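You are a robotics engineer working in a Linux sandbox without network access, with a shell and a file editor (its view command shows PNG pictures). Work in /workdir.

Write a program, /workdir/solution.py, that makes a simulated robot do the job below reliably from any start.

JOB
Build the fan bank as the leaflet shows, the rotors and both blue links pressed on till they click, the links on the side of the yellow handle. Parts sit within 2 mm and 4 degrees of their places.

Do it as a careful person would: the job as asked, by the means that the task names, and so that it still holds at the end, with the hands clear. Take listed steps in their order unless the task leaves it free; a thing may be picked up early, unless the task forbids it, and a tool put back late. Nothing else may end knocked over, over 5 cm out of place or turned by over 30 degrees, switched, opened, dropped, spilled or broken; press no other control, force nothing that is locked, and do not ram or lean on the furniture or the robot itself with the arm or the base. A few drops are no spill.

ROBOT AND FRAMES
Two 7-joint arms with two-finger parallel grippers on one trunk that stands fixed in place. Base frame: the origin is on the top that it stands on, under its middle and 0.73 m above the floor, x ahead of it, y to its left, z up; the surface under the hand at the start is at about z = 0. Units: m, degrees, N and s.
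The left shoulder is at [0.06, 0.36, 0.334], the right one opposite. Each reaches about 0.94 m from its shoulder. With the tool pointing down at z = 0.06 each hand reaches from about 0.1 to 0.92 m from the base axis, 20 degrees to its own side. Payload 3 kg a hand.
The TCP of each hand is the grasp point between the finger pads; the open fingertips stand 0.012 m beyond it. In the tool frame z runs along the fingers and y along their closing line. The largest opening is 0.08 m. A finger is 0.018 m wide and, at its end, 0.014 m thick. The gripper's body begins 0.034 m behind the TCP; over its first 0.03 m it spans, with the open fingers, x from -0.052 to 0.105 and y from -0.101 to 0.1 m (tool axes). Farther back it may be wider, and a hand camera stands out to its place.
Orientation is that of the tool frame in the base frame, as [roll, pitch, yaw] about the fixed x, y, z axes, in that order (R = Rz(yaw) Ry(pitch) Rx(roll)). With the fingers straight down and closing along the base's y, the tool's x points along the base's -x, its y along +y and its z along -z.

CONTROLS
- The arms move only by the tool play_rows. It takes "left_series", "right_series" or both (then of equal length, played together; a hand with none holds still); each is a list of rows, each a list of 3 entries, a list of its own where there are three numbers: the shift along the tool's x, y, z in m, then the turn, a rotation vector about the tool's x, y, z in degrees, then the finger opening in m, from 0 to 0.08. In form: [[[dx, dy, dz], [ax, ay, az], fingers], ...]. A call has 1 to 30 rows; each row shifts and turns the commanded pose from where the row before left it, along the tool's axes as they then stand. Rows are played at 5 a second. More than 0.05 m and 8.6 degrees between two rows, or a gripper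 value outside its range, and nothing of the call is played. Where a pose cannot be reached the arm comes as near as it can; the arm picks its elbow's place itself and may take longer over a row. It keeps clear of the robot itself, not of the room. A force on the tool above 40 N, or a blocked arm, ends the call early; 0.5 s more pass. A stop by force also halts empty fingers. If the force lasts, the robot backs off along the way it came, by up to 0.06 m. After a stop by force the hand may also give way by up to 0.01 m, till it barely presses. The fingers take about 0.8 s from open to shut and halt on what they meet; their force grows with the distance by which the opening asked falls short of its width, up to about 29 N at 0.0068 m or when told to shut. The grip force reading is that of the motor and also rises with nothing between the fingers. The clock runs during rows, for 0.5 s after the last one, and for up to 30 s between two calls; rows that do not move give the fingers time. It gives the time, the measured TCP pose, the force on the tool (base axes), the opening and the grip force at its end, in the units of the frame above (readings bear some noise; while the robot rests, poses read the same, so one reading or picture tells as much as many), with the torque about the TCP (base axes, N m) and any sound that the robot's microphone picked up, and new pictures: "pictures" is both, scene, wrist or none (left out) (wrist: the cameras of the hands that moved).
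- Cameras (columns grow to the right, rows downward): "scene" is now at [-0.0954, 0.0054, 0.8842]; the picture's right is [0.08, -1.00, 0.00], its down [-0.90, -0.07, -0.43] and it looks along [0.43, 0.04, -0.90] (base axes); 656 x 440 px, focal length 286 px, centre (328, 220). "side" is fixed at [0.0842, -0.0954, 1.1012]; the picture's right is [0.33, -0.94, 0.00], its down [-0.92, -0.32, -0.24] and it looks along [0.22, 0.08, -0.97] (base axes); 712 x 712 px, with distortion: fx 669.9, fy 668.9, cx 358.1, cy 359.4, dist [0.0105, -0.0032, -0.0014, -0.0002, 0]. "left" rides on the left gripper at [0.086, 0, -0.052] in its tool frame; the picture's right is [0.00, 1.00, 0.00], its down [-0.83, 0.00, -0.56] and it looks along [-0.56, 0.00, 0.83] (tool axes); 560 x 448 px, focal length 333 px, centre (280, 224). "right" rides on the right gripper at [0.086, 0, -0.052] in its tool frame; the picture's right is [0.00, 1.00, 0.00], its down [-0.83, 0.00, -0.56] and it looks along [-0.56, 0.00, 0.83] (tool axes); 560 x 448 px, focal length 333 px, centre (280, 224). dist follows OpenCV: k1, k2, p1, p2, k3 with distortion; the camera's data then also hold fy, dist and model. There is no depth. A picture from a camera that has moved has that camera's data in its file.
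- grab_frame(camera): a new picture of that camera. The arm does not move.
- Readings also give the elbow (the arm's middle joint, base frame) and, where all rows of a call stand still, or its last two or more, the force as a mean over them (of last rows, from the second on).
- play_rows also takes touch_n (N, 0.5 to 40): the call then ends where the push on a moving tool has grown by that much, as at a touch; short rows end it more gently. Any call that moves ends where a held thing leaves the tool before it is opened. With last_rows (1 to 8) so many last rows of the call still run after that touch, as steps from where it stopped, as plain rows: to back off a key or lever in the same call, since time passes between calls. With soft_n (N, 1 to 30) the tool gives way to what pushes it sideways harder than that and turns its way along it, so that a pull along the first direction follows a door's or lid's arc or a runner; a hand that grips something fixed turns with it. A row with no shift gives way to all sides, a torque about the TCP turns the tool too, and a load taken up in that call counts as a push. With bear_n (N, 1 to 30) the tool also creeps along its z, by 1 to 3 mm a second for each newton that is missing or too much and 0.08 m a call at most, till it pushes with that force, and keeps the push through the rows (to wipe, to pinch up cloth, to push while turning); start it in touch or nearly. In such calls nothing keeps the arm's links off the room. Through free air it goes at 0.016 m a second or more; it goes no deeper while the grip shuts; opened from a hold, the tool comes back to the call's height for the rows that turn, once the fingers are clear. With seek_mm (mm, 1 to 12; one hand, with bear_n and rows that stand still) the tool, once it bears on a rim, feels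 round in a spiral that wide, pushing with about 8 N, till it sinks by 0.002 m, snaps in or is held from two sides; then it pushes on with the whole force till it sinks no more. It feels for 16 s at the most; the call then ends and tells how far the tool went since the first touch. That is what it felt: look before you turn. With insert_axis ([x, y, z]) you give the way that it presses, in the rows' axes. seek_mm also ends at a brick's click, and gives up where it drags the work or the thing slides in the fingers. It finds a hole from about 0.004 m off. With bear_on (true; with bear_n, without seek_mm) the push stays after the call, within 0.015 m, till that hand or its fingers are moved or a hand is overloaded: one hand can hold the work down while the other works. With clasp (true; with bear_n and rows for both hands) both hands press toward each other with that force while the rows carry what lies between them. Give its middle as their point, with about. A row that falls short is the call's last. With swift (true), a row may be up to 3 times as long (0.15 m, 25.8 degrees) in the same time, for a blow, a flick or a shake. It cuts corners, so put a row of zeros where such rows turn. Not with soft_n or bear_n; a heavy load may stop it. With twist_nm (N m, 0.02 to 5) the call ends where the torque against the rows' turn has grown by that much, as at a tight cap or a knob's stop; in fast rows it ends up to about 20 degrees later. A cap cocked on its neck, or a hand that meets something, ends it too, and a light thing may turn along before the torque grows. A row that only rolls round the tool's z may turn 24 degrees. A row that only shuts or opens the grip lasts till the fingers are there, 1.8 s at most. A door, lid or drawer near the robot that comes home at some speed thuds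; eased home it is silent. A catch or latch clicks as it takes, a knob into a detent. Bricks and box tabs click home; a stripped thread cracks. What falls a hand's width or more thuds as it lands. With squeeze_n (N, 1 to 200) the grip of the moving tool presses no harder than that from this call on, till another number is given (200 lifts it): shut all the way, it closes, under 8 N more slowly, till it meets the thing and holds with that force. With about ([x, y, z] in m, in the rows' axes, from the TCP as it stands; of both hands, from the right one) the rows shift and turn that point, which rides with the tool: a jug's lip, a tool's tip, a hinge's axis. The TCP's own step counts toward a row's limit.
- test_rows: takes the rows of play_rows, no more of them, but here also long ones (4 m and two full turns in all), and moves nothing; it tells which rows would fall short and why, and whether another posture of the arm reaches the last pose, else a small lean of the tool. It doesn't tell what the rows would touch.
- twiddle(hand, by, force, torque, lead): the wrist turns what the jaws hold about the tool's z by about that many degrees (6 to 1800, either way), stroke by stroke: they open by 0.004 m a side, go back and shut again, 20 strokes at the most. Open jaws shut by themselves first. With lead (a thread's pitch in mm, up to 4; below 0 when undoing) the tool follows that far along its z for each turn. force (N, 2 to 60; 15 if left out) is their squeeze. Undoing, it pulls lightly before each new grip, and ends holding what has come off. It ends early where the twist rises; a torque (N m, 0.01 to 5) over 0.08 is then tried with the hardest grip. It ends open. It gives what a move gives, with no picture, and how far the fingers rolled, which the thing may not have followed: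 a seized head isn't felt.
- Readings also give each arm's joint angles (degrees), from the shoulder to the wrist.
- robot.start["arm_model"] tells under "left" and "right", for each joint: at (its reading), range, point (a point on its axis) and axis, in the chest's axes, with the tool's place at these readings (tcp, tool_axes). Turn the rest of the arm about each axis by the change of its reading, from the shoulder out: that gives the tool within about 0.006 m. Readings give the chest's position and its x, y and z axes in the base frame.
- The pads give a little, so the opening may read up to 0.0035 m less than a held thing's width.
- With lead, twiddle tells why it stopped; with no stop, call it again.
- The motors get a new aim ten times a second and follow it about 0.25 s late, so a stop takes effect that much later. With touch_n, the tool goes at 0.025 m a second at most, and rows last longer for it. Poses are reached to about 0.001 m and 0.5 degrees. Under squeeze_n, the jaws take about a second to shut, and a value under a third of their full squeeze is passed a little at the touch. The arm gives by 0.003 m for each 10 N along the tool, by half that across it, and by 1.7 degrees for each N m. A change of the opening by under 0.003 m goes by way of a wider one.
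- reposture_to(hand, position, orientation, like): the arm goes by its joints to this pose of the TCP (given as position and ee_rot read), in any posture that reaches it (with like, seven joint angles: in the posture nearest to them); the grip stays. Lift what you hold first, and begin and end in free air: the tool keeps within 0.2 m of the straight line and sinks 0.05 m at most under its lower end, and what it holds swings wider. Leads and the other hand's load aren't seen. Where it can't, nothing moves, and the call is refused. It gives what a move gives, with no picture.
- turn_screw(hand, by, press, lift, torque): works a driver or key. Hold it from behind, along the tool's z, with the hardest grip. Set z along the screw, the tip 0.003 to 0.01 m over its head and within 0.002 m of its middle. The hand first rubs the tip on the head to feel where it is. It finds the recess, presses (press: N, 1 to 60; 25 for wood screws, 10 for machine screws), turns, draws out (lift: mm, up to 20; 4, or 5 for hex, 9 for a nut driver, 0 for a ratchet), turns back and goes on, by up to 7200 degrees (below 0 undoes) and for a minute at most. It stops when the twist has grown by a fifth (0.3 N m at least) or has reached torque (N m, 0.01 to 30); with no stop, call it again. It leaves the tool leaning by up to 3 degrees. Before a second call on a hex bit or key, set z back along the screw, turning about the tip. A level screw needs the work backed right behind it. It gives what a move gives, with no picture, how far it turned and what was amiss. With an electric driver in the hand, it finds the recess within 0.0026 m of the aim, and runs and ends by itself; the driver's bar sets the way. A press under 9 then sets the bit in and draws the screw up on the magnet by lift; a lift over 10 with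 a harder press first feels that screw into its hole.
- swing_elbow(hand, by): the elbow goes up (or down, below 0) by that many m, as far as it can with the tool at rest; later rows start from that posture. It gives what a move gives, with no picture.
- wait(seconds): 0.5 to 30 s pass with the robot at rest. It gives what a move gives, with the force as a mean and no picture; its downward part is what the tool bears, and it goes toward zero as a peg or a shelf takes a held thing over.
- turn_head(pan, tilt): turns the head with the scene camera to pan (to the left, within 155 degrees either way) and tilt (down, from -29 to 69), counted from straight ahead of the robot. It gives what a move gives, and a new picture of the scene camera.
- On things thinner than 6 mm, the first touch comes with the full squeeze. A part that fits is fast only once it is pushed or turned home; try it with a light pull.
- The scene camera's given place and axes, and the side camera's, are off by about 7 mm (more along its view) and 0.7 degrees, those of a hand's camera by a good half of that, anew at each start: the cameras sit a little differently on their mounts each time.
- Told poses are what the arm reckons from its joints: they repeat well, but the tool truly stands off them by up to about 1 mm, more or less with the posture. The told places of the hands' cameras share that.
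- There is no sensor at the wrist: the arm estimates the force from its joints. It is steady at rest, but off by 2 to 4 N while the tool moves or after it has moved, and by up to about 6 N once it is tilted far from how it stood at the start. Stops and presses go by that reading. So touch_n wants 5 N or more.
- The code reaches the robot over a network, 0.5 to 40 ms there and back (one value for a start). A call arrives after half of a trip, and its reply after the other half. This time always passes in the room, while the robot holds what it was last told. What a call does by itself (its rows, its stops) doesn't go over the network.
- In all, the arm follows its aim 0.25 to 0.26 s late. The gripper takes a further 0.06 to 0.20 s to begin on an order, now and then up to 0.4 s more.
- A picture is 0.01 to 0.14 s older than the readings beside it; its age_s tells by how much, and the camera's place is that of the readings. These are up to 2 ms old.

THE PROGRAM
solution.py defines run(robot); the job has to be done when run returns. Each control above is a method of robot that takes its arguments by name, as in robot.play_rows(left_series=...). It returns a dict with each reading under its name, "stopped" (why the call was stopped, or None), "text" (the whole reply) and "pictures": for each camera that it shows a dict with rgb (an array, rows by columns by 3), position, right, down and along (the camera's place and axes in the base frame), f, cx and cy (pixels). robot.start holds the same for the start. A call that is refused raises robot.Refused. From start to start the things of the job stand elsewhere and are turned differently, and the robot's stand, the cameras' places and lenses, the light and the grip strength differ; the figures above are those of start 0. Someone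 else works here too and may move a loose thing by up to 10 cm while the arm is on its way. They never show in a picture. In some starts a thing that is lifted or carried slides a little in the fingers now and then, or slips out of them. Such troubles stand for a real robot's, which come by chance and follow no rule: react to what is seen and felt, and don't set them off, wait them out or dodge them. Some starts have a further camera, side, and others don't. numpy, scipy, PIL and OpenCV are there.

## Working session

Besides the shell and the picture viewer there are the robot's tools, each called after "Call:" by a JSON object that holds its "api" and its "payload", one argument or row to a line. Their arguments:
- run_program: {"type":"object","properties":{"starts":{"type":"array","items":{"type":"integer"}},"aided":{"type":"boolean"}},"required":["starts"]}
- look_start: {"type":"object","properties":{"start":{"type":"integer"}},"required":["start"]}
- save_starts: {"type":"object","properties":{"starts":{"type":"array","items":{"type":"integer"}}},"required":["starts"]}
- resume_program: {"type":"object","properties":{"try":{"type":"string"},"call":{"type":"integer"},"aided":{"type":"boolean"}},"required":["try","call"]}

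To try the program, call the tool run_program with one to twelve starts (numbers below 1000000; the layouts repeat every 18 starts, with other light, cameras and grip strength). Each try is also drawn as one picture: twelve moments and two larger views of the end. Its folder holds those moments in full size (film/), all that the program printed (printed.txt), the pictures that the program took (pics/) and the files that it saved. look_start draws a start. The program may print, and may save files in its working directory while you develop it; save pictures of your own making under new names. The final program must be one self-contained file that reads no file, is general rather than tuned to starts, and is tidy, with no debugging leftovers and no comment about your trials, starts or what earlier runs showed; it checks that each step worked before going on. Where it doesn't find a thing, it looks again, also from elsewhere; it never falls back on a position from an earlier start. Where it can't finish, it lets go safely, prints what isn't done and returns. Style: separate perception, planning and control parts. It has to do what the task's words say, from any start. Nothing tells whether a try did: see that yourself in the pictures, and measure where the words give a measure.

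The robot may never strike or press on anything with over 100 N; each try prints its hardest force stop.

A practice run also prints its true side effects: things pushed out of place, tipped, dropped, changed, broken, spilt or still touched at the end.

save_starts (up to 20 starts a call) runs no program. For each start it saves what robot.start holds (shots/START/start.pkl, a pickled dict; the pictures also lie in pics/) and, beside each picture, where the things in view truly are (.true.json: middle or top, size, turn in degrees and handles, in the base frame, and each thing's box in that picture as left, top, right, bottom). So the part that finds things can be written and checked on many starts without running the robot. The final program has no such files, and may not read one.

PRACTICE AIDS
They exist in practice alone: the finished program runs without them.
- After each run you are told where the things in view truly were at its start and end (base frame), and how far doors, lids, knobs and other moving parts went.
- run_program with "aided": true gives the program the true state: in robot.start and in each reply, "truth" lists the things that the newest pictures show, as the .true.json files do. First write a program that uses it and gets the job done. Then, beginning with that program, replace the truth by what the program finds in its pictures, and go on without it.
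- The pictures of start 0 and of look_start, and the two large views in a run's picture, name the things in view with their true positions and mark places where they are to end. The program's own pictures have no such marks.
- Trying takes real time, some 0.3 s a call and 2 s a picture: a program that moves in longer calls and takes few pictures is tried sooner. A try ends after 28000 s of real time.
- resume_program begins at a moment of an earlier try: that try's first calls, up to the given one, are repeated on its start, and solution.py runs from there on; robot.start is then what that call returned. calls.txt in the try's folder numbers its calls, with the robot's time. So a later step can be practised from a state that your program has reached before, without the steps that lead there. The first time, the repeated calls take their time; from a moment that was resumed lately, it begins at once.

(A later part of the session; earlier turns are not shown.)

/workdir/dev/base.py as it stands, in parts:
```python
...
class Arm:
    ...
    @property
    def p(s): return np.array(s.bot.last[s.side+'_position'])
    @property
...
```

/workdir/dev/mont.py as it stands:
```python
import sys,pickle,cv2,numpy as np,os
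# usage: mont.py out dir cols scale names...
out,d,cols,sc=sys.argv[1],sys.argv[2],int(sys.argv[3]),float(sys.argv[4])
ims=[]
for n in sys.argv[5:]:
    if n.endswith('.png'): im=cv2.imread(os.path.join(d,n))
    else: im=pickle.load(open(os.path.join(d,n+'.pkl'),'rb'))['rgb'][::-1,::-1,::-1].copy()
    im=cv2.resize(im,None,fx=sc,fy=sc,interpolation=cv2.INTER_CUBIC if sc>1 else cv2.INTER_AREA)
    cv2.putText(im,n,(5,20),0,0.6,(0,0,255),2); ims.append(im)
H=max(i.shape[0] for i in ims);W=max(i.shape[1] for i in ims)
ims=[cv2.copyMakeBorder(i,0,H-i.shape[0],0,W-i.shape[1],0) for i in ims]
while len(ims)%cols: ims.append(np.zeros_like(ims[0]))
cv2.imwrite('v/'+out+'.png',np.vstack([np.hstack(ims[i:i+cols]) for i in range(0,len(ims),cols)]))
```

Call:
{"api": "run_program", "payload": {
  "starts": [0],
  "aided": true
}}

```text
start 0: the program ran to its end; ended at 45 s after 34 calls; force stops 1, the hardest at 40 N; side effects: none; picture: runs/003_start0/film.png
truly, at the start (base frame, m): dust filter middle [0.446, -0.015, 0.032], turned -90.0 degrees; fan housing middle [0.192, 0.234, 0.023], turned 23.0 degrees; fan housing middle [0.351, 0.384, 0.027], turned -101.0 degrees; fan housing middle [0.383, 0.248, 0.027], turned -21.0 degrees; pink rotor middle [0.28, -0.24, 0.024], turned -90.0 degrees; pink rotor middle [0.28, -0.36, 0.024], turned -90.0 degrees; pink rotor middle [0.405, -0.35, 0.024], turned -90.0 degrees; blue link middle [0.442, -0.42, 0.019], turned 162.0 degrees; blue link middle [0.39, -0.203, 0.019], turned -150.0 degrees; fan leaflet middle [0.63, -0.015, 0.133], turned -90.0 degrees; teal work board middle [0.36, -0.015, 0.012], turned -90.0 degrees; fan carrier middle [0.296, -0.015, 0.024], turned -90.0 degrees
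truly, at the end (base frame, m): dust filter middle [0.446, -0.015, 0.032], turned -90.0 degrees; fan housing middle [0.192, 0.234, 0.023], turned 23.0 degrees; fan housing middle [0.351, 0.384, 0.027], turned -101.0 degrees; fan housing middle [0.383, 0.248, 0.027], turned -20.0 degrees; pink rotor middle [0.28, -0.24, 0.024], turned -90.0 degrees; pink rotor middle [0.28, -0.36, 0.024], turned -90.0 degrees; pink rotor middle [0.396, -0.243, 0.024], turned -92.0 degrees; blue link middle [0.442, -0.42, 0.019], turned 162.0 degrees; blue link middle [0.391, -0.199, 0.019], turned -153.0 degrees; teal work board middle [0.36, -0.015, 0.012], turned -90.0 degrees; fan carrier middle [0.296, -0.015, 0.024], turned -90.0 degrees; fan leaflet middle [0.63, -0.015, 0.133], turned -90.0 degrees
about the tool's z of: [210.0, -250.0] | hardest press of base, trunk or arm so far: 42 N | stops so far: 3, the hardest at 40 N
[31 grab_frame] taken
[15.4, -10.5, 20.0, 152.5, 7.5, 37.3, 29.3] [ 0.3994 -0.123   0.1971] [[-1.      0.0036 -0.0069]
 [ 0.0035  0.9999  0.0157]
 [ 0.007   0.0157 -0.9999]] [ 0.4017 -0.0381  0.253 ] [127.0, -21.7, -79.5, 142.6, 89.5, 18.0, -132.1]
{'stopped': None, 'text': 'right hand would fall short: row 2, 3 (row 2: joint 4 at its end (1 is at the shoulder); short by 0.124 m and 0.0 degrees; another posture of the arm reaches the last pose)', 'right hand would fall short': 'row 2, 3 (row 2: joint 4 at its end (1 is at the shoulder); short by 0.124 m and 0.0 degrees; another posture of the arm reaches the last pose)', 'truth': [{'name': 'dust filter', 'centre': [0.446, -0.015, 0.032], 'size': [0.288, 0.108, 0.018], 'yaw': -90.0, 'tilt': 0, 'foot_top_z': [0.023, 0.041]}, {'name': 'fan housing', 'centre': [0.192, 0.234, 0.023], 'size': [0.092, 0.092, 0.025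], 'yaw': 23.0, 'tilt': 11, 'foot_top_z': [0.0, 0.047]}, {'name': 'fan housing', 'centre': [0.351, 0.384, 0.027], 'size': [0.092, 0.092, 0.025], 'yaw': -101.0, 'tilt': 0, 'foot_top_z': [0.014, 0.039]}, {'name': 'fan housing', 'centre': [0.383, 0.248, 0.027], 'size': [0.092, 0.092, 0.025], 'yaw': -20.0, 'tilt': 0, 'foot_top_z': [0.014, 0.039]}, {'name': 'pink rotor', 'centre': [0.28, -0.24, 0.024], 'size': [0.083, 0.083, 0.02], 'yaw': -90.0, 'tilt': 0, 'foot_top_z': [0.014, 0.034]}, {'name': 'pink rotor', 'centre': [0.28, -0.36, 0.024], 'size': [0.083, 0.083, 0.02], 'yaw': -90.0, 'tilt': 0, 'foot_top_z': [0.014, 0.034]}, {'name': 'pink rotor', 'centre': [0.396, -0.243, 0.024], 'size': [0.083, 0.083, 0.02], 'yaw': -92.0, 'tilt': 0, 'foot_top_z': [0.014, 0.035]}, {'name': 'blue link', 'centre': [0.442, -0.42, 0.019], 'size': [0.026, 0.009, 0.02], 'yaw': 162.0, 'tilt': 90, 'foot_top_z': [0.014, 0.023]}, {'name': 'blue link', 'centre': [0.391, -0.199, 0.019], 'size': [0.026, 0.009, 0.02], 'yaw': -153.0, 'tilt': 90, 'foot_top_z': [0.014, 0.023]}, {'name': 'teal work board', 'centre': [0.36, -0.015, 0.012], 'size': [0.82, 0.3, 0.023], 'yaw': -90.0, 'tilt': 0, 'foot_top_z': [0.0, 0.023]}, {'name': 'fan carrier', 'centre': [0.296, -0.015, 0.024], 'size': [0.304, 0.116, 0.02], 'yaw': -90.0, 'tilt': 0, 'foot_top_z': [0.014, 0.034]}, {'name': 'fan leaflet', 'centre': [0.63, -0.015, 0.133], 'size': [0.42, 0.193, 0.265], 'yaw': -90.0, 'tilt': 0, 'foot_top_z': [0.0, 0.265]}], 'pictures': {}}
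```

```bash
cd /workdir; cut -c1-330 runs/003_start0/printed.txt | head -90;  python3 dev/mont.py a runs/003_start0 3 1.1 hand0 hand1 hand2
```

```text
[1 play_rows] left joints allow a turn about the tool's z of: [270.0, -160.0]
-- [0.28, -0.36, 0.11] 0
   asked [ -76.   10.   85.  159.  153.  -22. -146.] got [-77.2, 10.1, 86.6, 159.3, 152.1, -22.2, -144.8] t 6.0 p [ 0.2796 -0.3601  0.1098]
[3 play_rows] right joints allow a turn about the tool's z of: [270.0, -120.0]
[-44.1, 13.7, 58.3, 161.9, 132.8, -15.8, -120.3] [ 0.2798 -0.36    0.0693] [-0.8 -1.5  1.4]
[4 play_rows] right joints allow a turn about the tool's z of: [270.0, -110.0]
[-45.8, 19.0, 59.4, 157.4, 127.0, -20.6, -116.6] [ 0.3101 -0.3599  0.07  ] [-1.4 -1.2 -0.6]
[5 play_rows] right hand out of reach, approached as far as the arm can: row 3 (row 3: joint 5, 6 at its end (1 is at the shoulder); short by 0.006 m and 0.0 degrees) | right joints allow a turn about the tool's z of: [270.0, -50.0]
[-107.0, 9.4, 113.2, 152.1, 163.2, -32.6, -159.4] [ 0.3101 -0.3603  0.1634] [ 0.5  0.3 -0.5]
[6 play_rows] right joints allow a turn about the tool's z of: [270.0, -50.0]
[-107.0, 9.5, 112.9, 152.1, 163.4, -32.7, -159.6] [ 0.31   -0.3602  0.1636] [ 0.3  0.4 -0.4]
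-- [0.23, -0.39, 0.11] 0
   refused [-124.    9.  124.  167.  157.  -20. -158.] it found no way there; nothing moved
-- [0.23, -0.51, 0.11] 0
   asked [-113.   10.   80.  158.  153.  -23. -188.] got [-115.5, 11.7, 84.1, 158.4, 149.2, -23.2, -182.9] t 11.1 p [ 0.23   -0.5099  0.1101]
[8 play_rows] right joints allow a turn about the tool's z of: [320.0, -80.0]
[-86.4, 14.7, 59.0, 161.0, 131.4, -16.7, -160.9] [ 0.2295 -0.5101  0.0699] [-0.2  0.6  0.3]
[9 play_rows] right joints allow a turn about the tool's z of: [310.0, -70.0]
[-80.9, 18.1, 57.1, 157.0, 129.5, -19.9, -156.3] [ 0.2597 -0.5103  0.07  ] [-2.   0.2 -0.4]
[10 play_rows] right hand out of reach, approached as far as the arm can: row 3 (row 3: joint 5, 6 at its end (1 is at the shoulder); short by 0.005 m and 0.0 degrees) | right joints allow a turn about the tool's z of: [310.0, -20.0] | the right forearm leant on something, up to 47 N | hardest press of base, trunk or arm so far:
[-140.5, 10.4, 111.9, 152.8, 160.3, -32.5, -192.5] [ 0.2604 -0.5068  0.1615] [ 0.  -1.2 -0.7]
[11 play_rows] right joints allow a turn about the tool's z of: [310.0, -20.0] | hardest press of base, trunk or arm so far: 41 N | stops so far: 1
[-140.4, 10.5, 111.8, 152.8, 160.3, -32.5, -192.6] [ 0.2605 -0.5066  0.1615] [ 0.  -1.4 -1. ]
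-- [0.207, -0.502, 0.11] 90
[12 reposture_to] the right forearm leant on something, up to 14 N | hardest press of base, trunk or arm so far: 41 N | stops so far: 1
   asked [  44.   10.  -98.  162. -152.  -22.   10.] got [43.0, 11.0, -98.3, 162.6, -149.0, -22.0, 5.9] t 22.9 p [ 0.2061 -0.5011  0.1097]
[13 play_rows] right joints allow a turn about the tool's z of: [0.0, -210.0] | the right forearm leant on something, up to 19 N | hardest press of base, trunk or arm so far: 41 N | stops so far: 1
[3.3, 11.9, -63.1, 164.9, -132.1, -14.5, -16.2] [ 0.2069 -0.5021  0.0703] [-0.4 -0.9  0.2]
[14 play_rows] right joints allow a turn about the tool's z of: [30.0, -230.0] | hardest press of base, trunk or arm so far: 41 N | stops so far: 1
[7.5, 15.3, -60.9, 161.5, -128.6, -17.3, -12.4] [ 0.2372 -0.5018  0.0698] [-0.8  0.3 -1.4]
[15 play_rows] right joints allow a turn about the tool's z of: [60.0, -240.0] | the right forearm leant on something, up to 48 N | hardest press of base, trunk or arm so far: 42 N | stops so far: 2 | stopped in row 2 (right hand): the arm was blocked (forearm on something outside); the commanded pose is now the measured one
[26.0, 11.4, -76.2, 159.6, -144.7, -21.3, 7.9] [ 0.2367 -0.4979  0.0993] [-0.1 -0.3  0.4]
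[16 play_rows] right joints allow a turn about the tool's z of: [60.0, -240.0] | the right forearm leant on something, up to 16 N | hardest press of base, trunk or arm so far: 42 N | stops so far: 2
[25.7, 11.6, -76.0, 159.6, -144.6, -21.3, 7.7] [ 0.2367 -0.498   0.0992] [-0.2 -0.4  0.3]
-- [0.19, -0.25, 0.11] 180
   refused [-75.   9. 126. 168. 157. -20.  73.] it found no way there; nothing moved
[17 grab_frame] taken
[18 play_rows] right hand out of reach, approached as far as the arm can: row 2 (row 2: the arm would meet the robot's body; short by 0.008 m and 2.0 degrees) | right joints allow a turn about the tool's z of: [0.0, -270.0] | the right forearm leant on something, up to 16 N | hardest press of base, trunk or arm so far: 42 N | st
[71.9, 14.4, -107.7, 165.2, -141.5, -23.8, 32.4] [ 0.2449 -0.4321  0.1142] [-0.3 -0.8 -0.1]
[19 play_rows] right hand out of reach, approached as far as the arm can: row 1 (row 1: the arm would meet the robot's body; short by 0.038 m and 8.0 degrees) | right joints allow a turn about the tool's z of: [0.0, -270.0] | hardest press of base, trunk or arm so far: 42 N | stops so far: 2
[71.7, 14.3, -107.5, 165.2, -141.6, -23.8, 32.2] [ 0.2448 -0.4319  0.1141] [-0.3 -1.1  0.3]
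[20 play_rows] right hand out of reach, approached as far as the arm can: row 1 (row 1: the arm would meet the robot's body; short by 0.039 m and 8.0 degrees) | right joints allow a turn about the tool's z of: [0.0, -270.0] | hardest press of base, trunk or arm so far: 42 N | stops so far: 2
[71.7, 14.3, -107.5, 165.2, -141.6, -23.8, 32.2] [ 0.2448 -0.4319  0.1141] [-0.3 -1.   0.2]
[21 reposture_to] hardest press of base, trunk or arm so far: 42 N | stops so far: 3, the hardest at 40 N | stopped (right hand): the force on the tool passed its limit at 40 N (the readings are from after the stop); the commanded pose is now the measured one
   asked [-63.  64.  99. 146. -68.  74.  -8.] got [15.0, 14.3, 11.1, 150.0, -76.1, 50.2, 29.5] t 33.0 p [ 0.434  -0.276   0.0705]
[22 play_rows] left joints allow a turn about the tool's z of: [180.0, -230.0] | hardest press of base, trunk or arm so far: 42 N | stops so far: 3, the hardest at 40 N
[23 play_rows] right joints allow a turn about the tool's z of: [180.0, -150.0] | hardest press of base, trunk or arm so far: 42 N | stops so far: 3, the hardest at 40 N
[24 play_rows] left joints allow a turn about the tool's z of: [190.0, -240.0] | hardest press of base, trunk or arm so far: 42 N | stops so far: 3, the hardest at 40 N
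[25 grab_frame] taken
[23.9, -9.6, 11.7, 151.6, 3.1, 38.0, -56.8] [ 0.4007 -0.1188  0.1994] [[-0.0035 -1.     -0.0018]
 [-1.      0.0035 -0.0017]
 [ 0.0017  0.0017 -1.    ]] [0.3993 0.0382 0.2707] [98.3, -30.2, -60.5, 153.6, 68.7, 19.3, -119.1]
[26 play_rows] right joints allow a turn about the tool's z of: [90.0, -240.0] | hardest press of base, trunk or arm so far: 42 N | stops so far: 3, the hardest at 40 N
[27 play_rows] left joints allow a turn about the tool's z of: [190.0, -240.0] | hardest press of base, trunk or arm so far: 42 N | stops so far: 3, the hardest at 40 N
[28 grab_frame] taken
[15.2, -10.4, 20.6, 151.8, 5.8, 38.1, 30.7] [ 0.4008 -0.1205  0.1998] [[-1.     -0.0017  0.    ]
 [-0.0017  1.     -0.0017]
 [ 0.     -0.0017 -1.    ]] [0.4004 0.0386 0.2712] [98.5, -30.4, -61.2, 153.4, 68.9, 20.0, -119.3]
[29 play_rows] right joints allow a turn about the tool's z of: [90.0, -240.0] | hardest press of base, trunk or arm so far: 42 N | stops so far: 3, the hardest at 40 N
[30 play_rows] left joints allow a turn about the tool's z of: [210.0, -250.0] | hardest press of base, trunk or arm so far: 42 N | stops so far: 3, the hardest at 40 N
[31 grab_frame] taken
[15.4, -10.5, 20.0, 152.5, 7.5, 37.3, 29.3] [ 0.3994 -0.123   0.1971] [[-1.      0.0036 -0.0069]
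 [ 0.0035  0.9999  0.0157]
 [ 0.007   0.0157 -0.9999]] [ 0.4017 -0.0381  0.253 ] [127.0, -21.7, -79.5, 142.6, 89.5, 18.0, -132.1]
{'stopped': None, 'text': 'right hand would fall short: row 2, 3 (row 2: joint 4 at its end (1 is at the shoulder); short by 0.124 m and 0.0 degrees; another posture of the arm reaches the last pose)', 'right hand would fall short': 'row 2, 3 (row 2: joint 4 at its end (1 is at the shoulder); short by 0.124 m and 0.0 degrees; an
```

View /workdir/v/a.png

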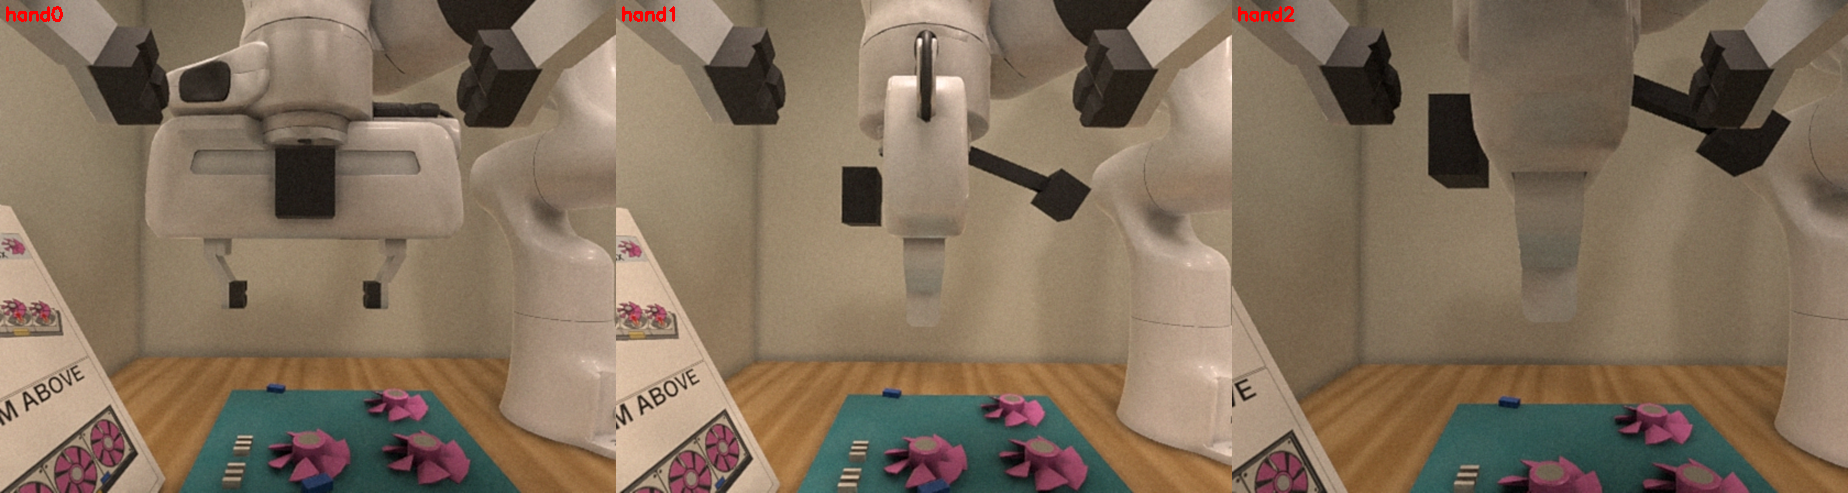

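View /workdir/runs/003_start0/film.png

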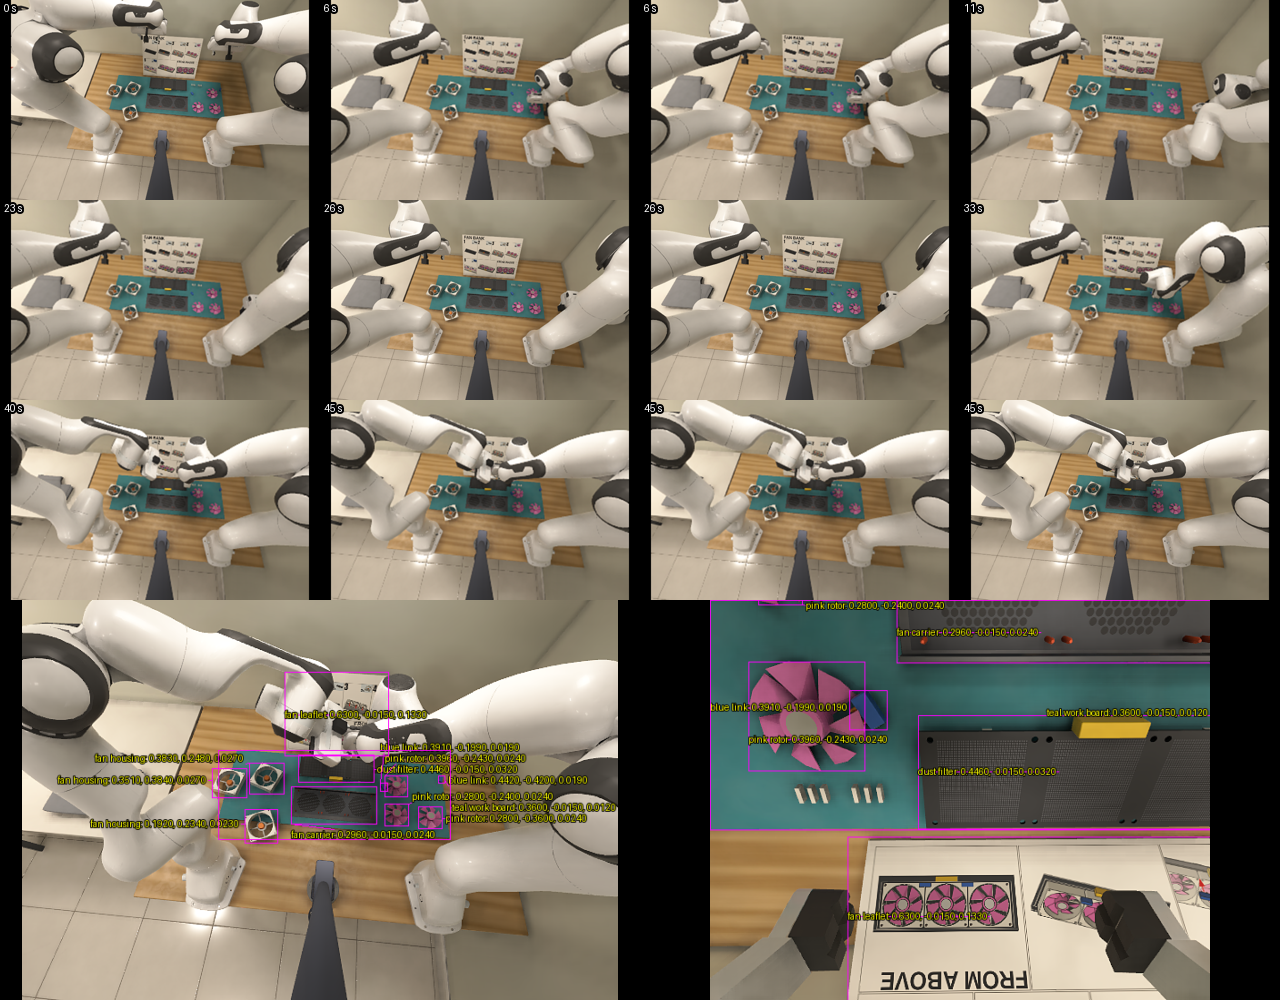

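```bash
cd /workdir; cat > dev/geo.py <<'EOF'
import numpy as np,cv2,pickle
def proj(pic,P):
    P=np.asarray(P,float)-pic['position']
    x,y,z=P@pic['right'],P@pic['down'],P@pic['along']
    x,y=x/z,y/z
    if 'dist' in pic:
        k1,k2,p1,p2,k3=pic['dist']; r2=x*x+y*y; f=1+k1*r2+k2*r2**2+k3*r2**3
        x,y=x*f+2*p1*x*y+p2*(r2+2*x*x), y*f+p1*(r2+2*y*y)+2*p2*x*y
    return np.stack([pic['cx']+pic['f']*x,pic['cy']+pic.get('fy',pic['f'])*y],-1)
def ortho(pic,z,x0,x1,y0,y1,res,grid=None):
    xs=np.arange(x1,x0,-res); ys=np.arange(y1,y0,-res)
    X,Y=np.meshgrid(xs,ys,indexing='ij')
    uv=proj(pic,np.stack([X,Y,np.full_like(X,z)],-1)).astype(np.float32)
    im=cv2.remap(pic['rgb'],uv[...,0],uv[...,1],cv2.INTER_CUBIC)[...,::-1].copy()
    if grid:
        for x in np.arange(np.ceil(x0/grid),x1/grid)*grid:
            r=int(round((x1-x)/res)); cv2.line(im,(0,r),(im.shape[1],r),(0,255,255),1); cv2.putText(im,'%.3g'%x,(2,r-2),0,0.4,(0,0,255),1)
        for y in np.arange(np.ceil(y0/grid),y1/grid)*grid:
            r=int(round((y1-y)/res)); cv2.line(im,(r,0),(r,im.shape[0]),(0,255,255),1); cv2.putText(im,'%.3g'%y,(r+2,12),0,0.4,(0,0,255),1)
    return im
def start(s): return pickle.load(open(f'/workdir/shots/{s}/start.pkl','rb'))
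EOF
python3 -c "
import sys; sys.path.insert(0,'dev')
from geo import *
ims=[]
for s in (0,1,2,4,7,12,13,10):
    im=ortho(start(s)['pictures']['scene'],0,-0.3,0.9,-1.0,0.9,0.0025,0.2); cv2.putText(im,str(s),(40,50),0,1,(0,0,255),2); ims.append(im)
cv2.imwrite('v/a.png',np.vstack([np.hstack(ims[i:i+2]) for i in range(0,8,2)]))
for s in range(18):
    p=start(s)['pictures']; print(s,p['scene']['position'],p['scene']['f'],p['scene']['rgb'].shape,p['left']['f'],p['right']['f'],p['left']['cx'],p['left']['rgb'].shape,'dist' in p['left'],'dist' in p['scene'],p['side']['position'],p['side']['f'])
"
```

```text
0 [-0.0954  0.0054  0.8842] 285.9 (440, 656, 3) 333.2 333.2 280.0 (448, 560, 3) False False [ 0.0842 -0.0954  1.1012] 669.9
1 [-0.1    -0.0125  0.8814] 315.4 (440, 656, 3) 333.2 333.2 280.0 (448, 560, 3) False False [ 0.0738 -0.0767  1.1281] 659.2
2 [-0.097   0.002   0.8827] 284.5 (440, 656, 3) 333.2 333.2 280.0 (448, 560, 3) False False [0.0386 0.04   1.1059] 727.0
3 [-0.0905  0.0015  0.8883] 331.4 (440, 656, 3) 333.2 333.2 280.0 (448, 560, 3) False False [ 0.0401 -0.2668  1.0668] 794.1
4 [-0.0986 -0.022   0.8845] 270.5 (440, 656, 3) 333.2 333.2 280.0 (448, 560, 3) False False [ 0.0635 -0.0278  1.0574] 651.2
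5 [-0.0944 -0.0077  0.8852] 265.2 (440, 656, 3) 333.2 333.2 280.0 (448, 560, 3) False False [ 0.0605 -0.0161  1.0823] 662.6
6 [-0.1001 -0.0189  0.8824] 260.3 (440, 656, 3) 333.2 333.2 280.0 (448, 560, 3) False False [-0.0137 -0.0085  1.0619] 687.3
7 [-0.0913  0.0087  0.888 ] 330.8 (440, 656, 3) 333.2 333.2 280.0 (448, 560, 3) False False [ 0.1129 -0.0056  1.1076] 594.8
8 [-0.0926 -0.0038  0.8864] 271.2 (440, 656, 3) 333.2 333.2 280.0 (448, 560, 3) False False [ 1.7110e-01 -1.0000e-03  1.0678e+00] 626.1
9 [-0.0924 -0.0116  0.8875] 252.8 (440, 656, 3) 333.2 333.2 280.0 (448, 560, 3) False False [-0.2144 -0.0188  1.3858] 951.4
10 [-0.0936 -0.0013  0.8855] 317.5 (440, 656, 3) 333.2 333.2 280.0 (448, 560, 3) False False [ 0.0735 -0.0327  1.0443] 736.9
11 [-0.0962 -0.0071  0.8837] 267.2 (440, 656, 3) 333.2 333.2 280.0 (448, 560, 3) False False [ 0.0502 -0.1221  1.0932] 640.7
12 [-0.0963  0.0181  0.8854] 313.3 (440, 656, 3) 333.2 333.2 280.0 (448, 560, 3) False False [ 0.0092 -0.0664  1.0445] 653.5
13 [-0.0911  0.0156  0.8894] 257.0 (440, 656, 3) 333.2 333.2 280.0 (448, 560, 3) False False [ 0.0533 -0.0715  1.0864] 686.6
14 [-0.0964 -0.0073  0.8835] 312.3 (440, 656, 3) 333.2 333.2 280.0 (448, 560, 3) False False [-0.0747 -0.0197  1.4236] 951.4
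15 [-0.0904  0.0099  0.8891] 317.2 (440, 656, 3) 333.2 333.2 280.0 (448, 560, 3) False False [-0.0648  0.0732  1.0385] 691.9
16 [-0.0931  0.0059  0.8861] 314.8 (440, 656, 3) 333.2 333.2 280.0 (448, 560, 3) False False [ 0.1193 -0.0065  1.0654] 667.5
17 [-0.0994 -0.0146  0.8822] 271.4 (440, 656, 3) 333.2 333.2 280.0 (448, 560, 3) False False [ 0.0348 -0.0437  1.0911] 728.1
```

View /workdir/v/a.png

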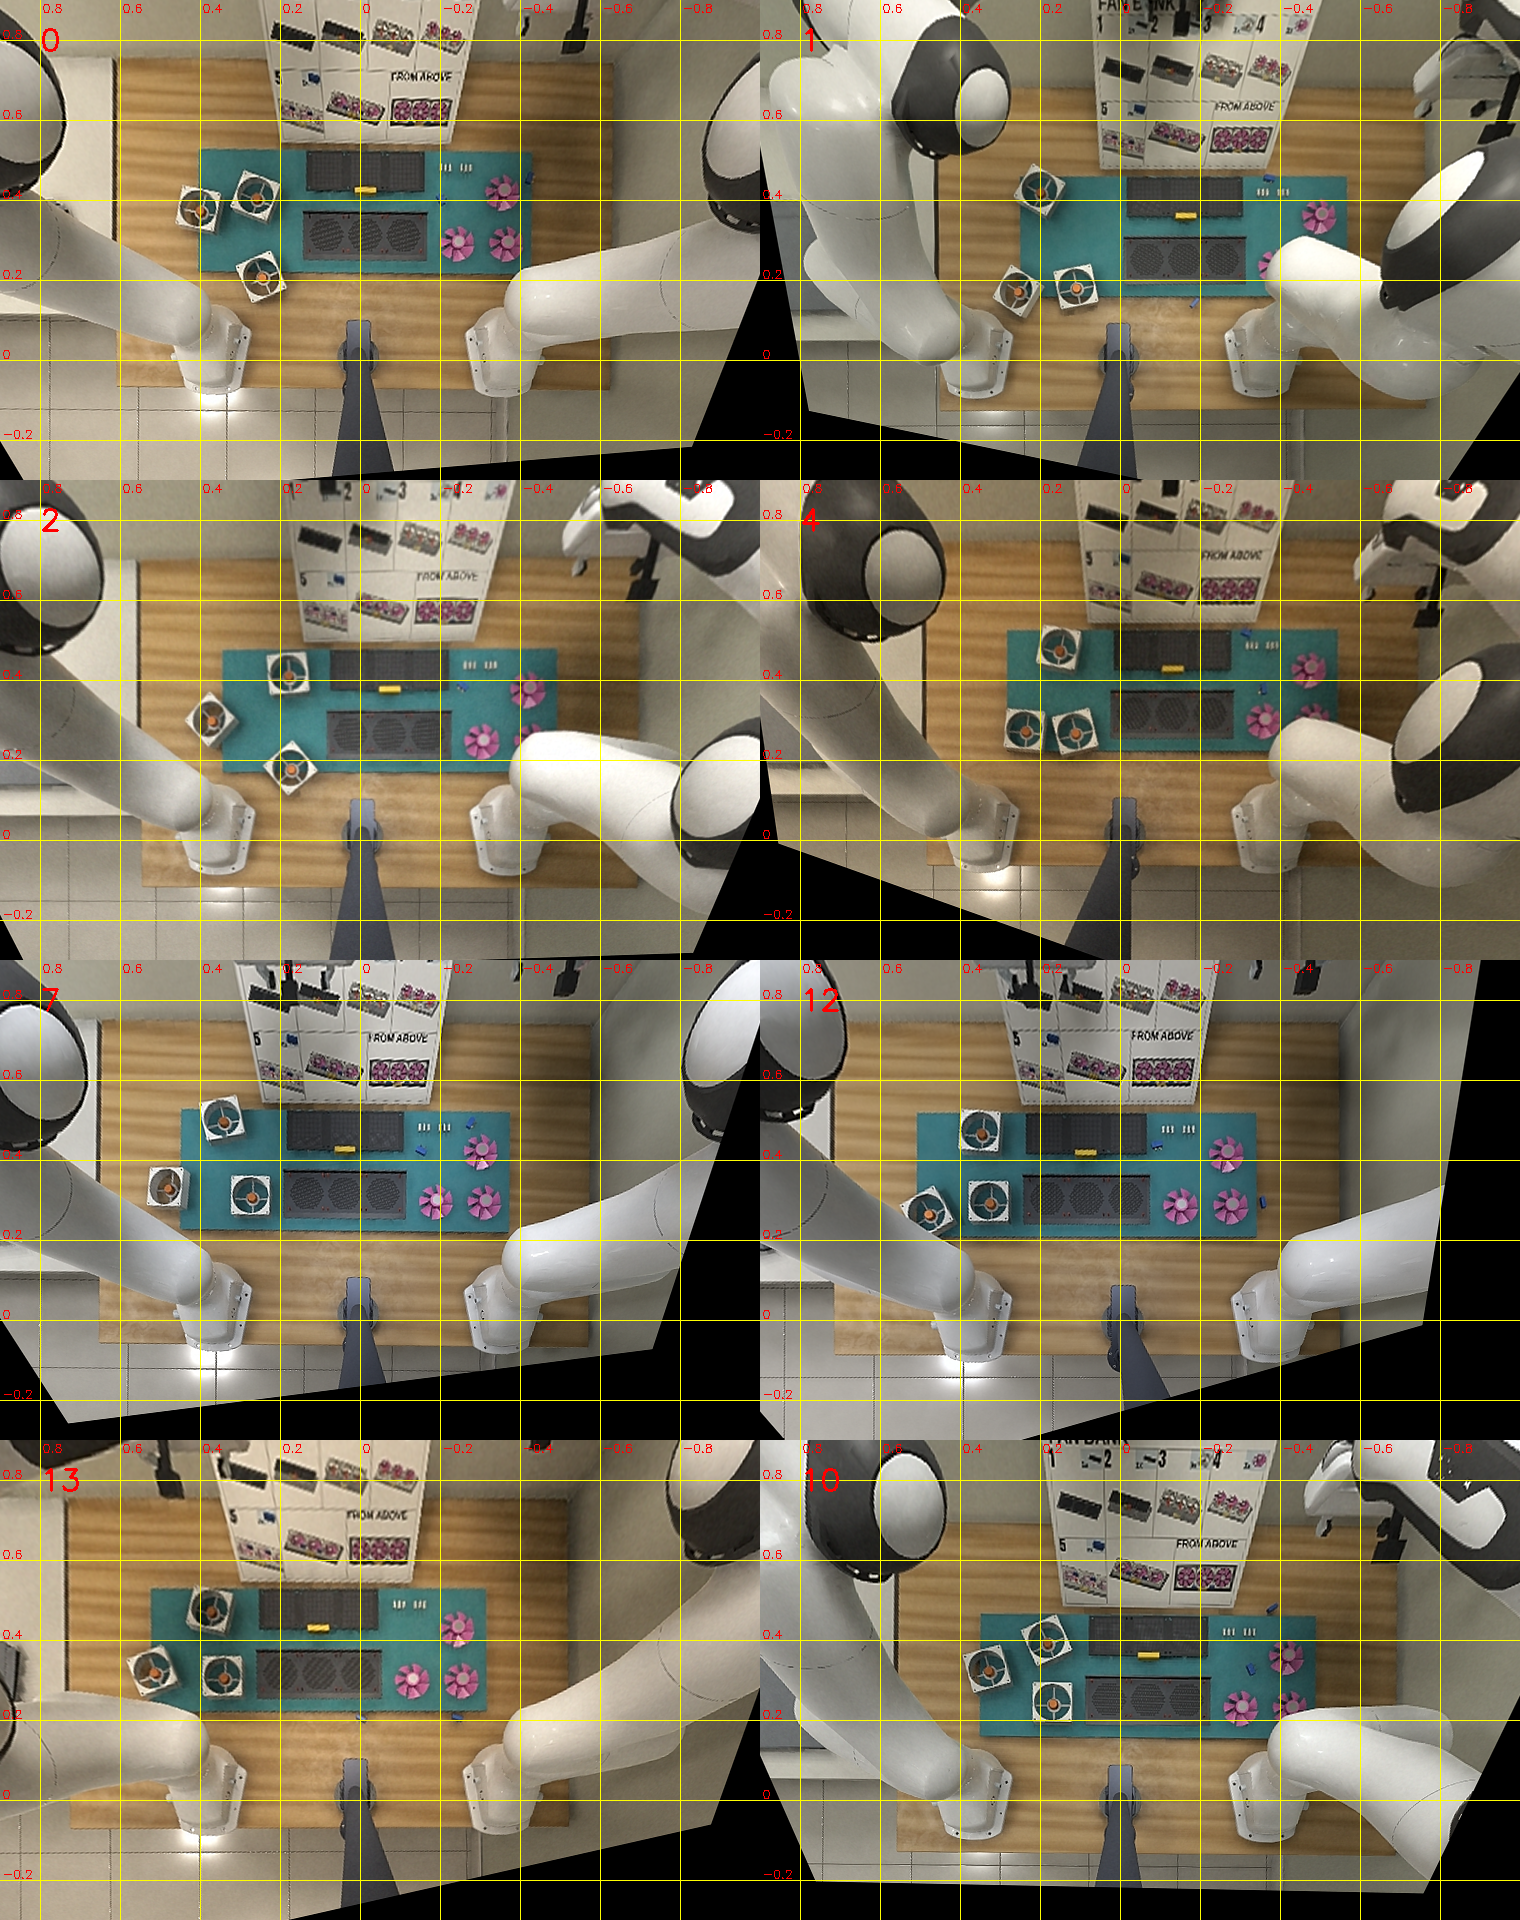

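```bash
cd /workdir
python3 -c "
import sys; sys.path.insert(0,'dev')
from geo import *
def L(n): return pickle.load(open('runs/002_start0/'+n+'.pkl','rb'))
def crop(n,x,y,w,h,s):
    im=L(n)['rgb'][::-1,::-1,::-1][y:y+h,x:x+w]; return cv2.resize(im,None,fx=s,fy=s,interpolation=cv2.INTER_CUBIC)
a=[crop('car2',110,110,100,75,6),crop('car2',370,265,100,75,6),crop('fil0',130,180,100,75,6),crop('lnk2',210,195,100,75,6),crop('lnk4',215,195,100,75,6),crop('hou2',230,190,100,75,6),crop('rot0',140,265,120,90,5),crop('lnk4',80,70,120,90,5),crop('hou0',310,295,100,75,6)]
cv2.imwrite('v/a.png',np.vstack([np.hstack(a[i:i+3]) for i in range(0,9,3)]))
"
```

```text
(no output)
```

View /workdir/v/a.png

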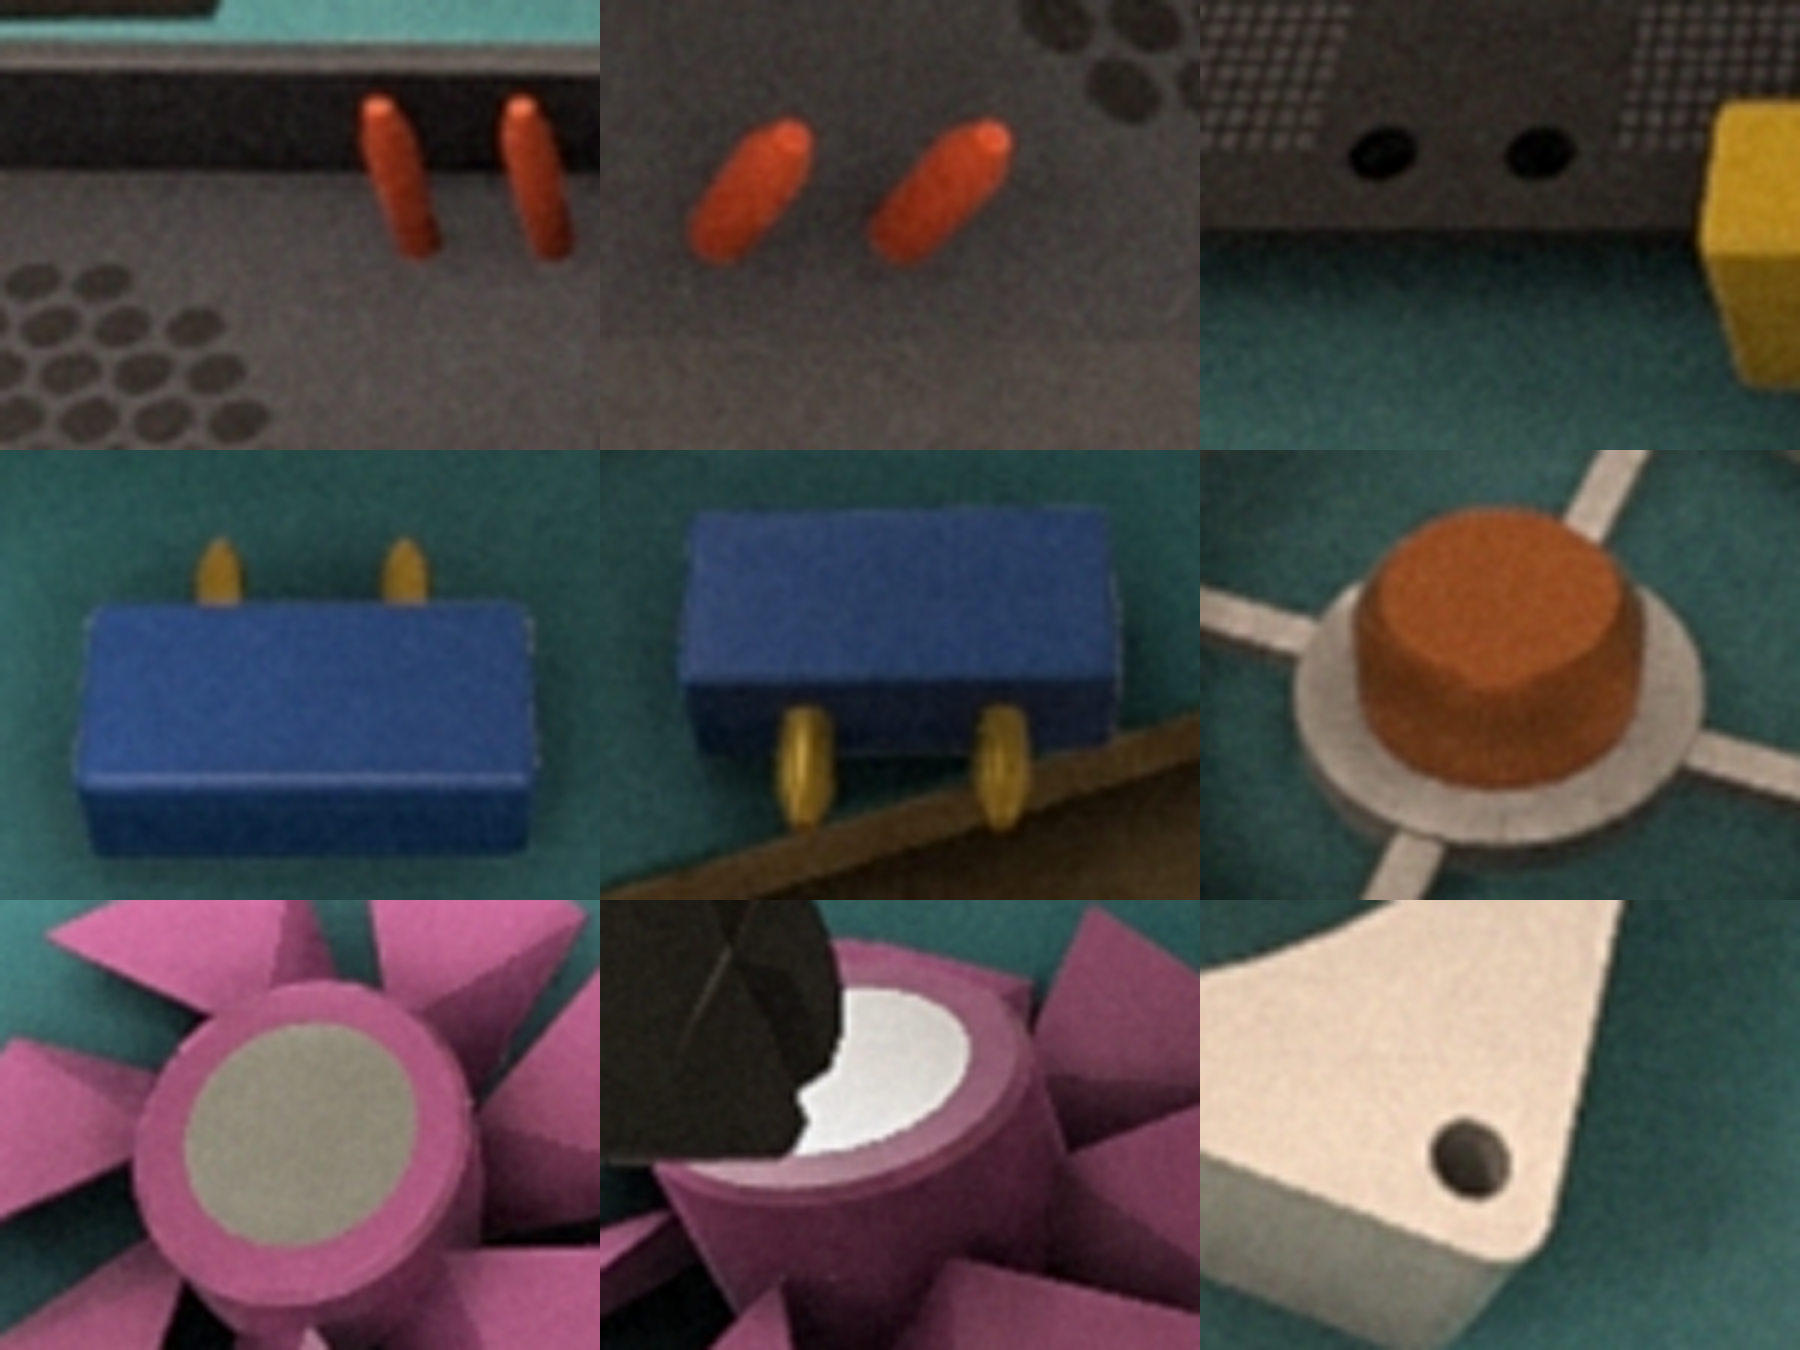

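```bash
cd /workdir; python3 -c "
import sys,glob; sys.path.insert(0,'dev')
from geo import *
from scipy.spatial.transform import Rotation as Rot
np.set_printoptions(precision=2,suppress=True,linewidth=150)
def show(n,p,tp,tR):
    C=np.stack([p['right'],p['down'],p['along']],1)
    print(n.ljust(14),(tR.T@(p['position']-tp))*1000, Rot.from_matrix(tR.T@C).as_euler('zyx',degrees=True),p['age_s'])
for f in sorted(glob.glob('runs/002_start0/*.pkl'))[::2]:
    p=pickle.load(open(f,'rb')); show(f.split('/')[-1],p,p['tp'],p['tR'])
for s in range(6):
    d=start(s)
    for k in ('left','right'): show(str(s)+k,d['pictures'][k],np.array(d[k+'_position']),Rot.from_euler('xyz',d[k+'_ee_rot'],degrees=True).as_matrix())
"
```

```text
car0.pkl       [ 86.77  -0.68 -51.85] [ 90.17 -34.24   0.19] 0.109
car2.pkl       [ 86.8   -0.78 -51.9 ] [ 90.08 -34.26   0.06] 0.098
car4.pkl       [ 86.71  -0.14 -51.37] [ 90.12 -34.14   0.11] 0.13
fil1.pkl       [ 86.64  -0.78 -52.  ] [ 90.12 -34.16   0.14] 0.121
hou1.pkl       [ 86.68  -1.24 -51.79] [ 90.1  -34.21   0.01] 0.104
leaf_a-165.pkl [ 86.75  -1.15 -51.97] [ 90.1  -34.18   0.22] 0.107
leaf_a135.pkl  [ 86.68  -0.71 -51.85] [ 90.11 -34.26   0.14] 0.101
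leaf_all.pkl   [ 86.97  -0.72 -51.71] [ 90.11 -34.27   0.11] 0.098
leaf_b-150.pkl [ 86.93  -1.   -51.78] [ 90.06 -34.16   0.1 ] 0.127
lnk0.pkl       [ 86.27  -0.32 -51.55] [ 90.12 -34.17   0.1 ] 0.133
lnk2.pkl       [ 86.02  -0.22 -51.45] [ 90.07 -34.29   0.04] 0.128
lnk4.pkl       [ 86.62  -0.21 -51.6 ] [ 90.18 -34.16   0.07] 0.124
rot0.pkl       [ 86.51  -0.29 -51.45] [ 90.16 -34.2    0.14] 0.123
0left          [ 86.6  -1.  -52.1] [ 90.12 -34.22   0.1 ] 0.122
0right         [ 86.6  -0.5 -51.5] [ 90.12 -34.21   0.1 ] 0.113
1left          [ 87.3    0.41 -51.6 ] [ 90.01 -34.27  -0.08] 0.084
1right         [ 86.9   0.3 -51.2] [ 90.01 -34.22  -0.06] 0.083
2left          [ 85.9  -0.9 -51.7] [ 90.   -34.3   -0.04] 0.021
2right         [ 86.2   -0.14 -51.6 ] [ 90.09 -34.24   0.01] 0.026
3left          [ 86.19  -0.51 -51.75] [ 89.91 -34.23  -0.02] 0.123
3right         [ 86.29  -0.15 -51.65] [ 89.93 -34.25   0.01] 0.11
4left          [ 87.3    1.15 -51.5 ] [ 90.05 -34.17   0.04] 0.109
4right         [ 86.8   0.2 -51.5] [ 89.97 -34.17   0.02] 0.129
5left          [ 85.9   -0.55 -51.8 ] [ 90.03 -34.17   0.08] 0.031
5right         [ 86.1  -0.  -51.8] [ 89.98 -34.19   0.04] 0.019
```

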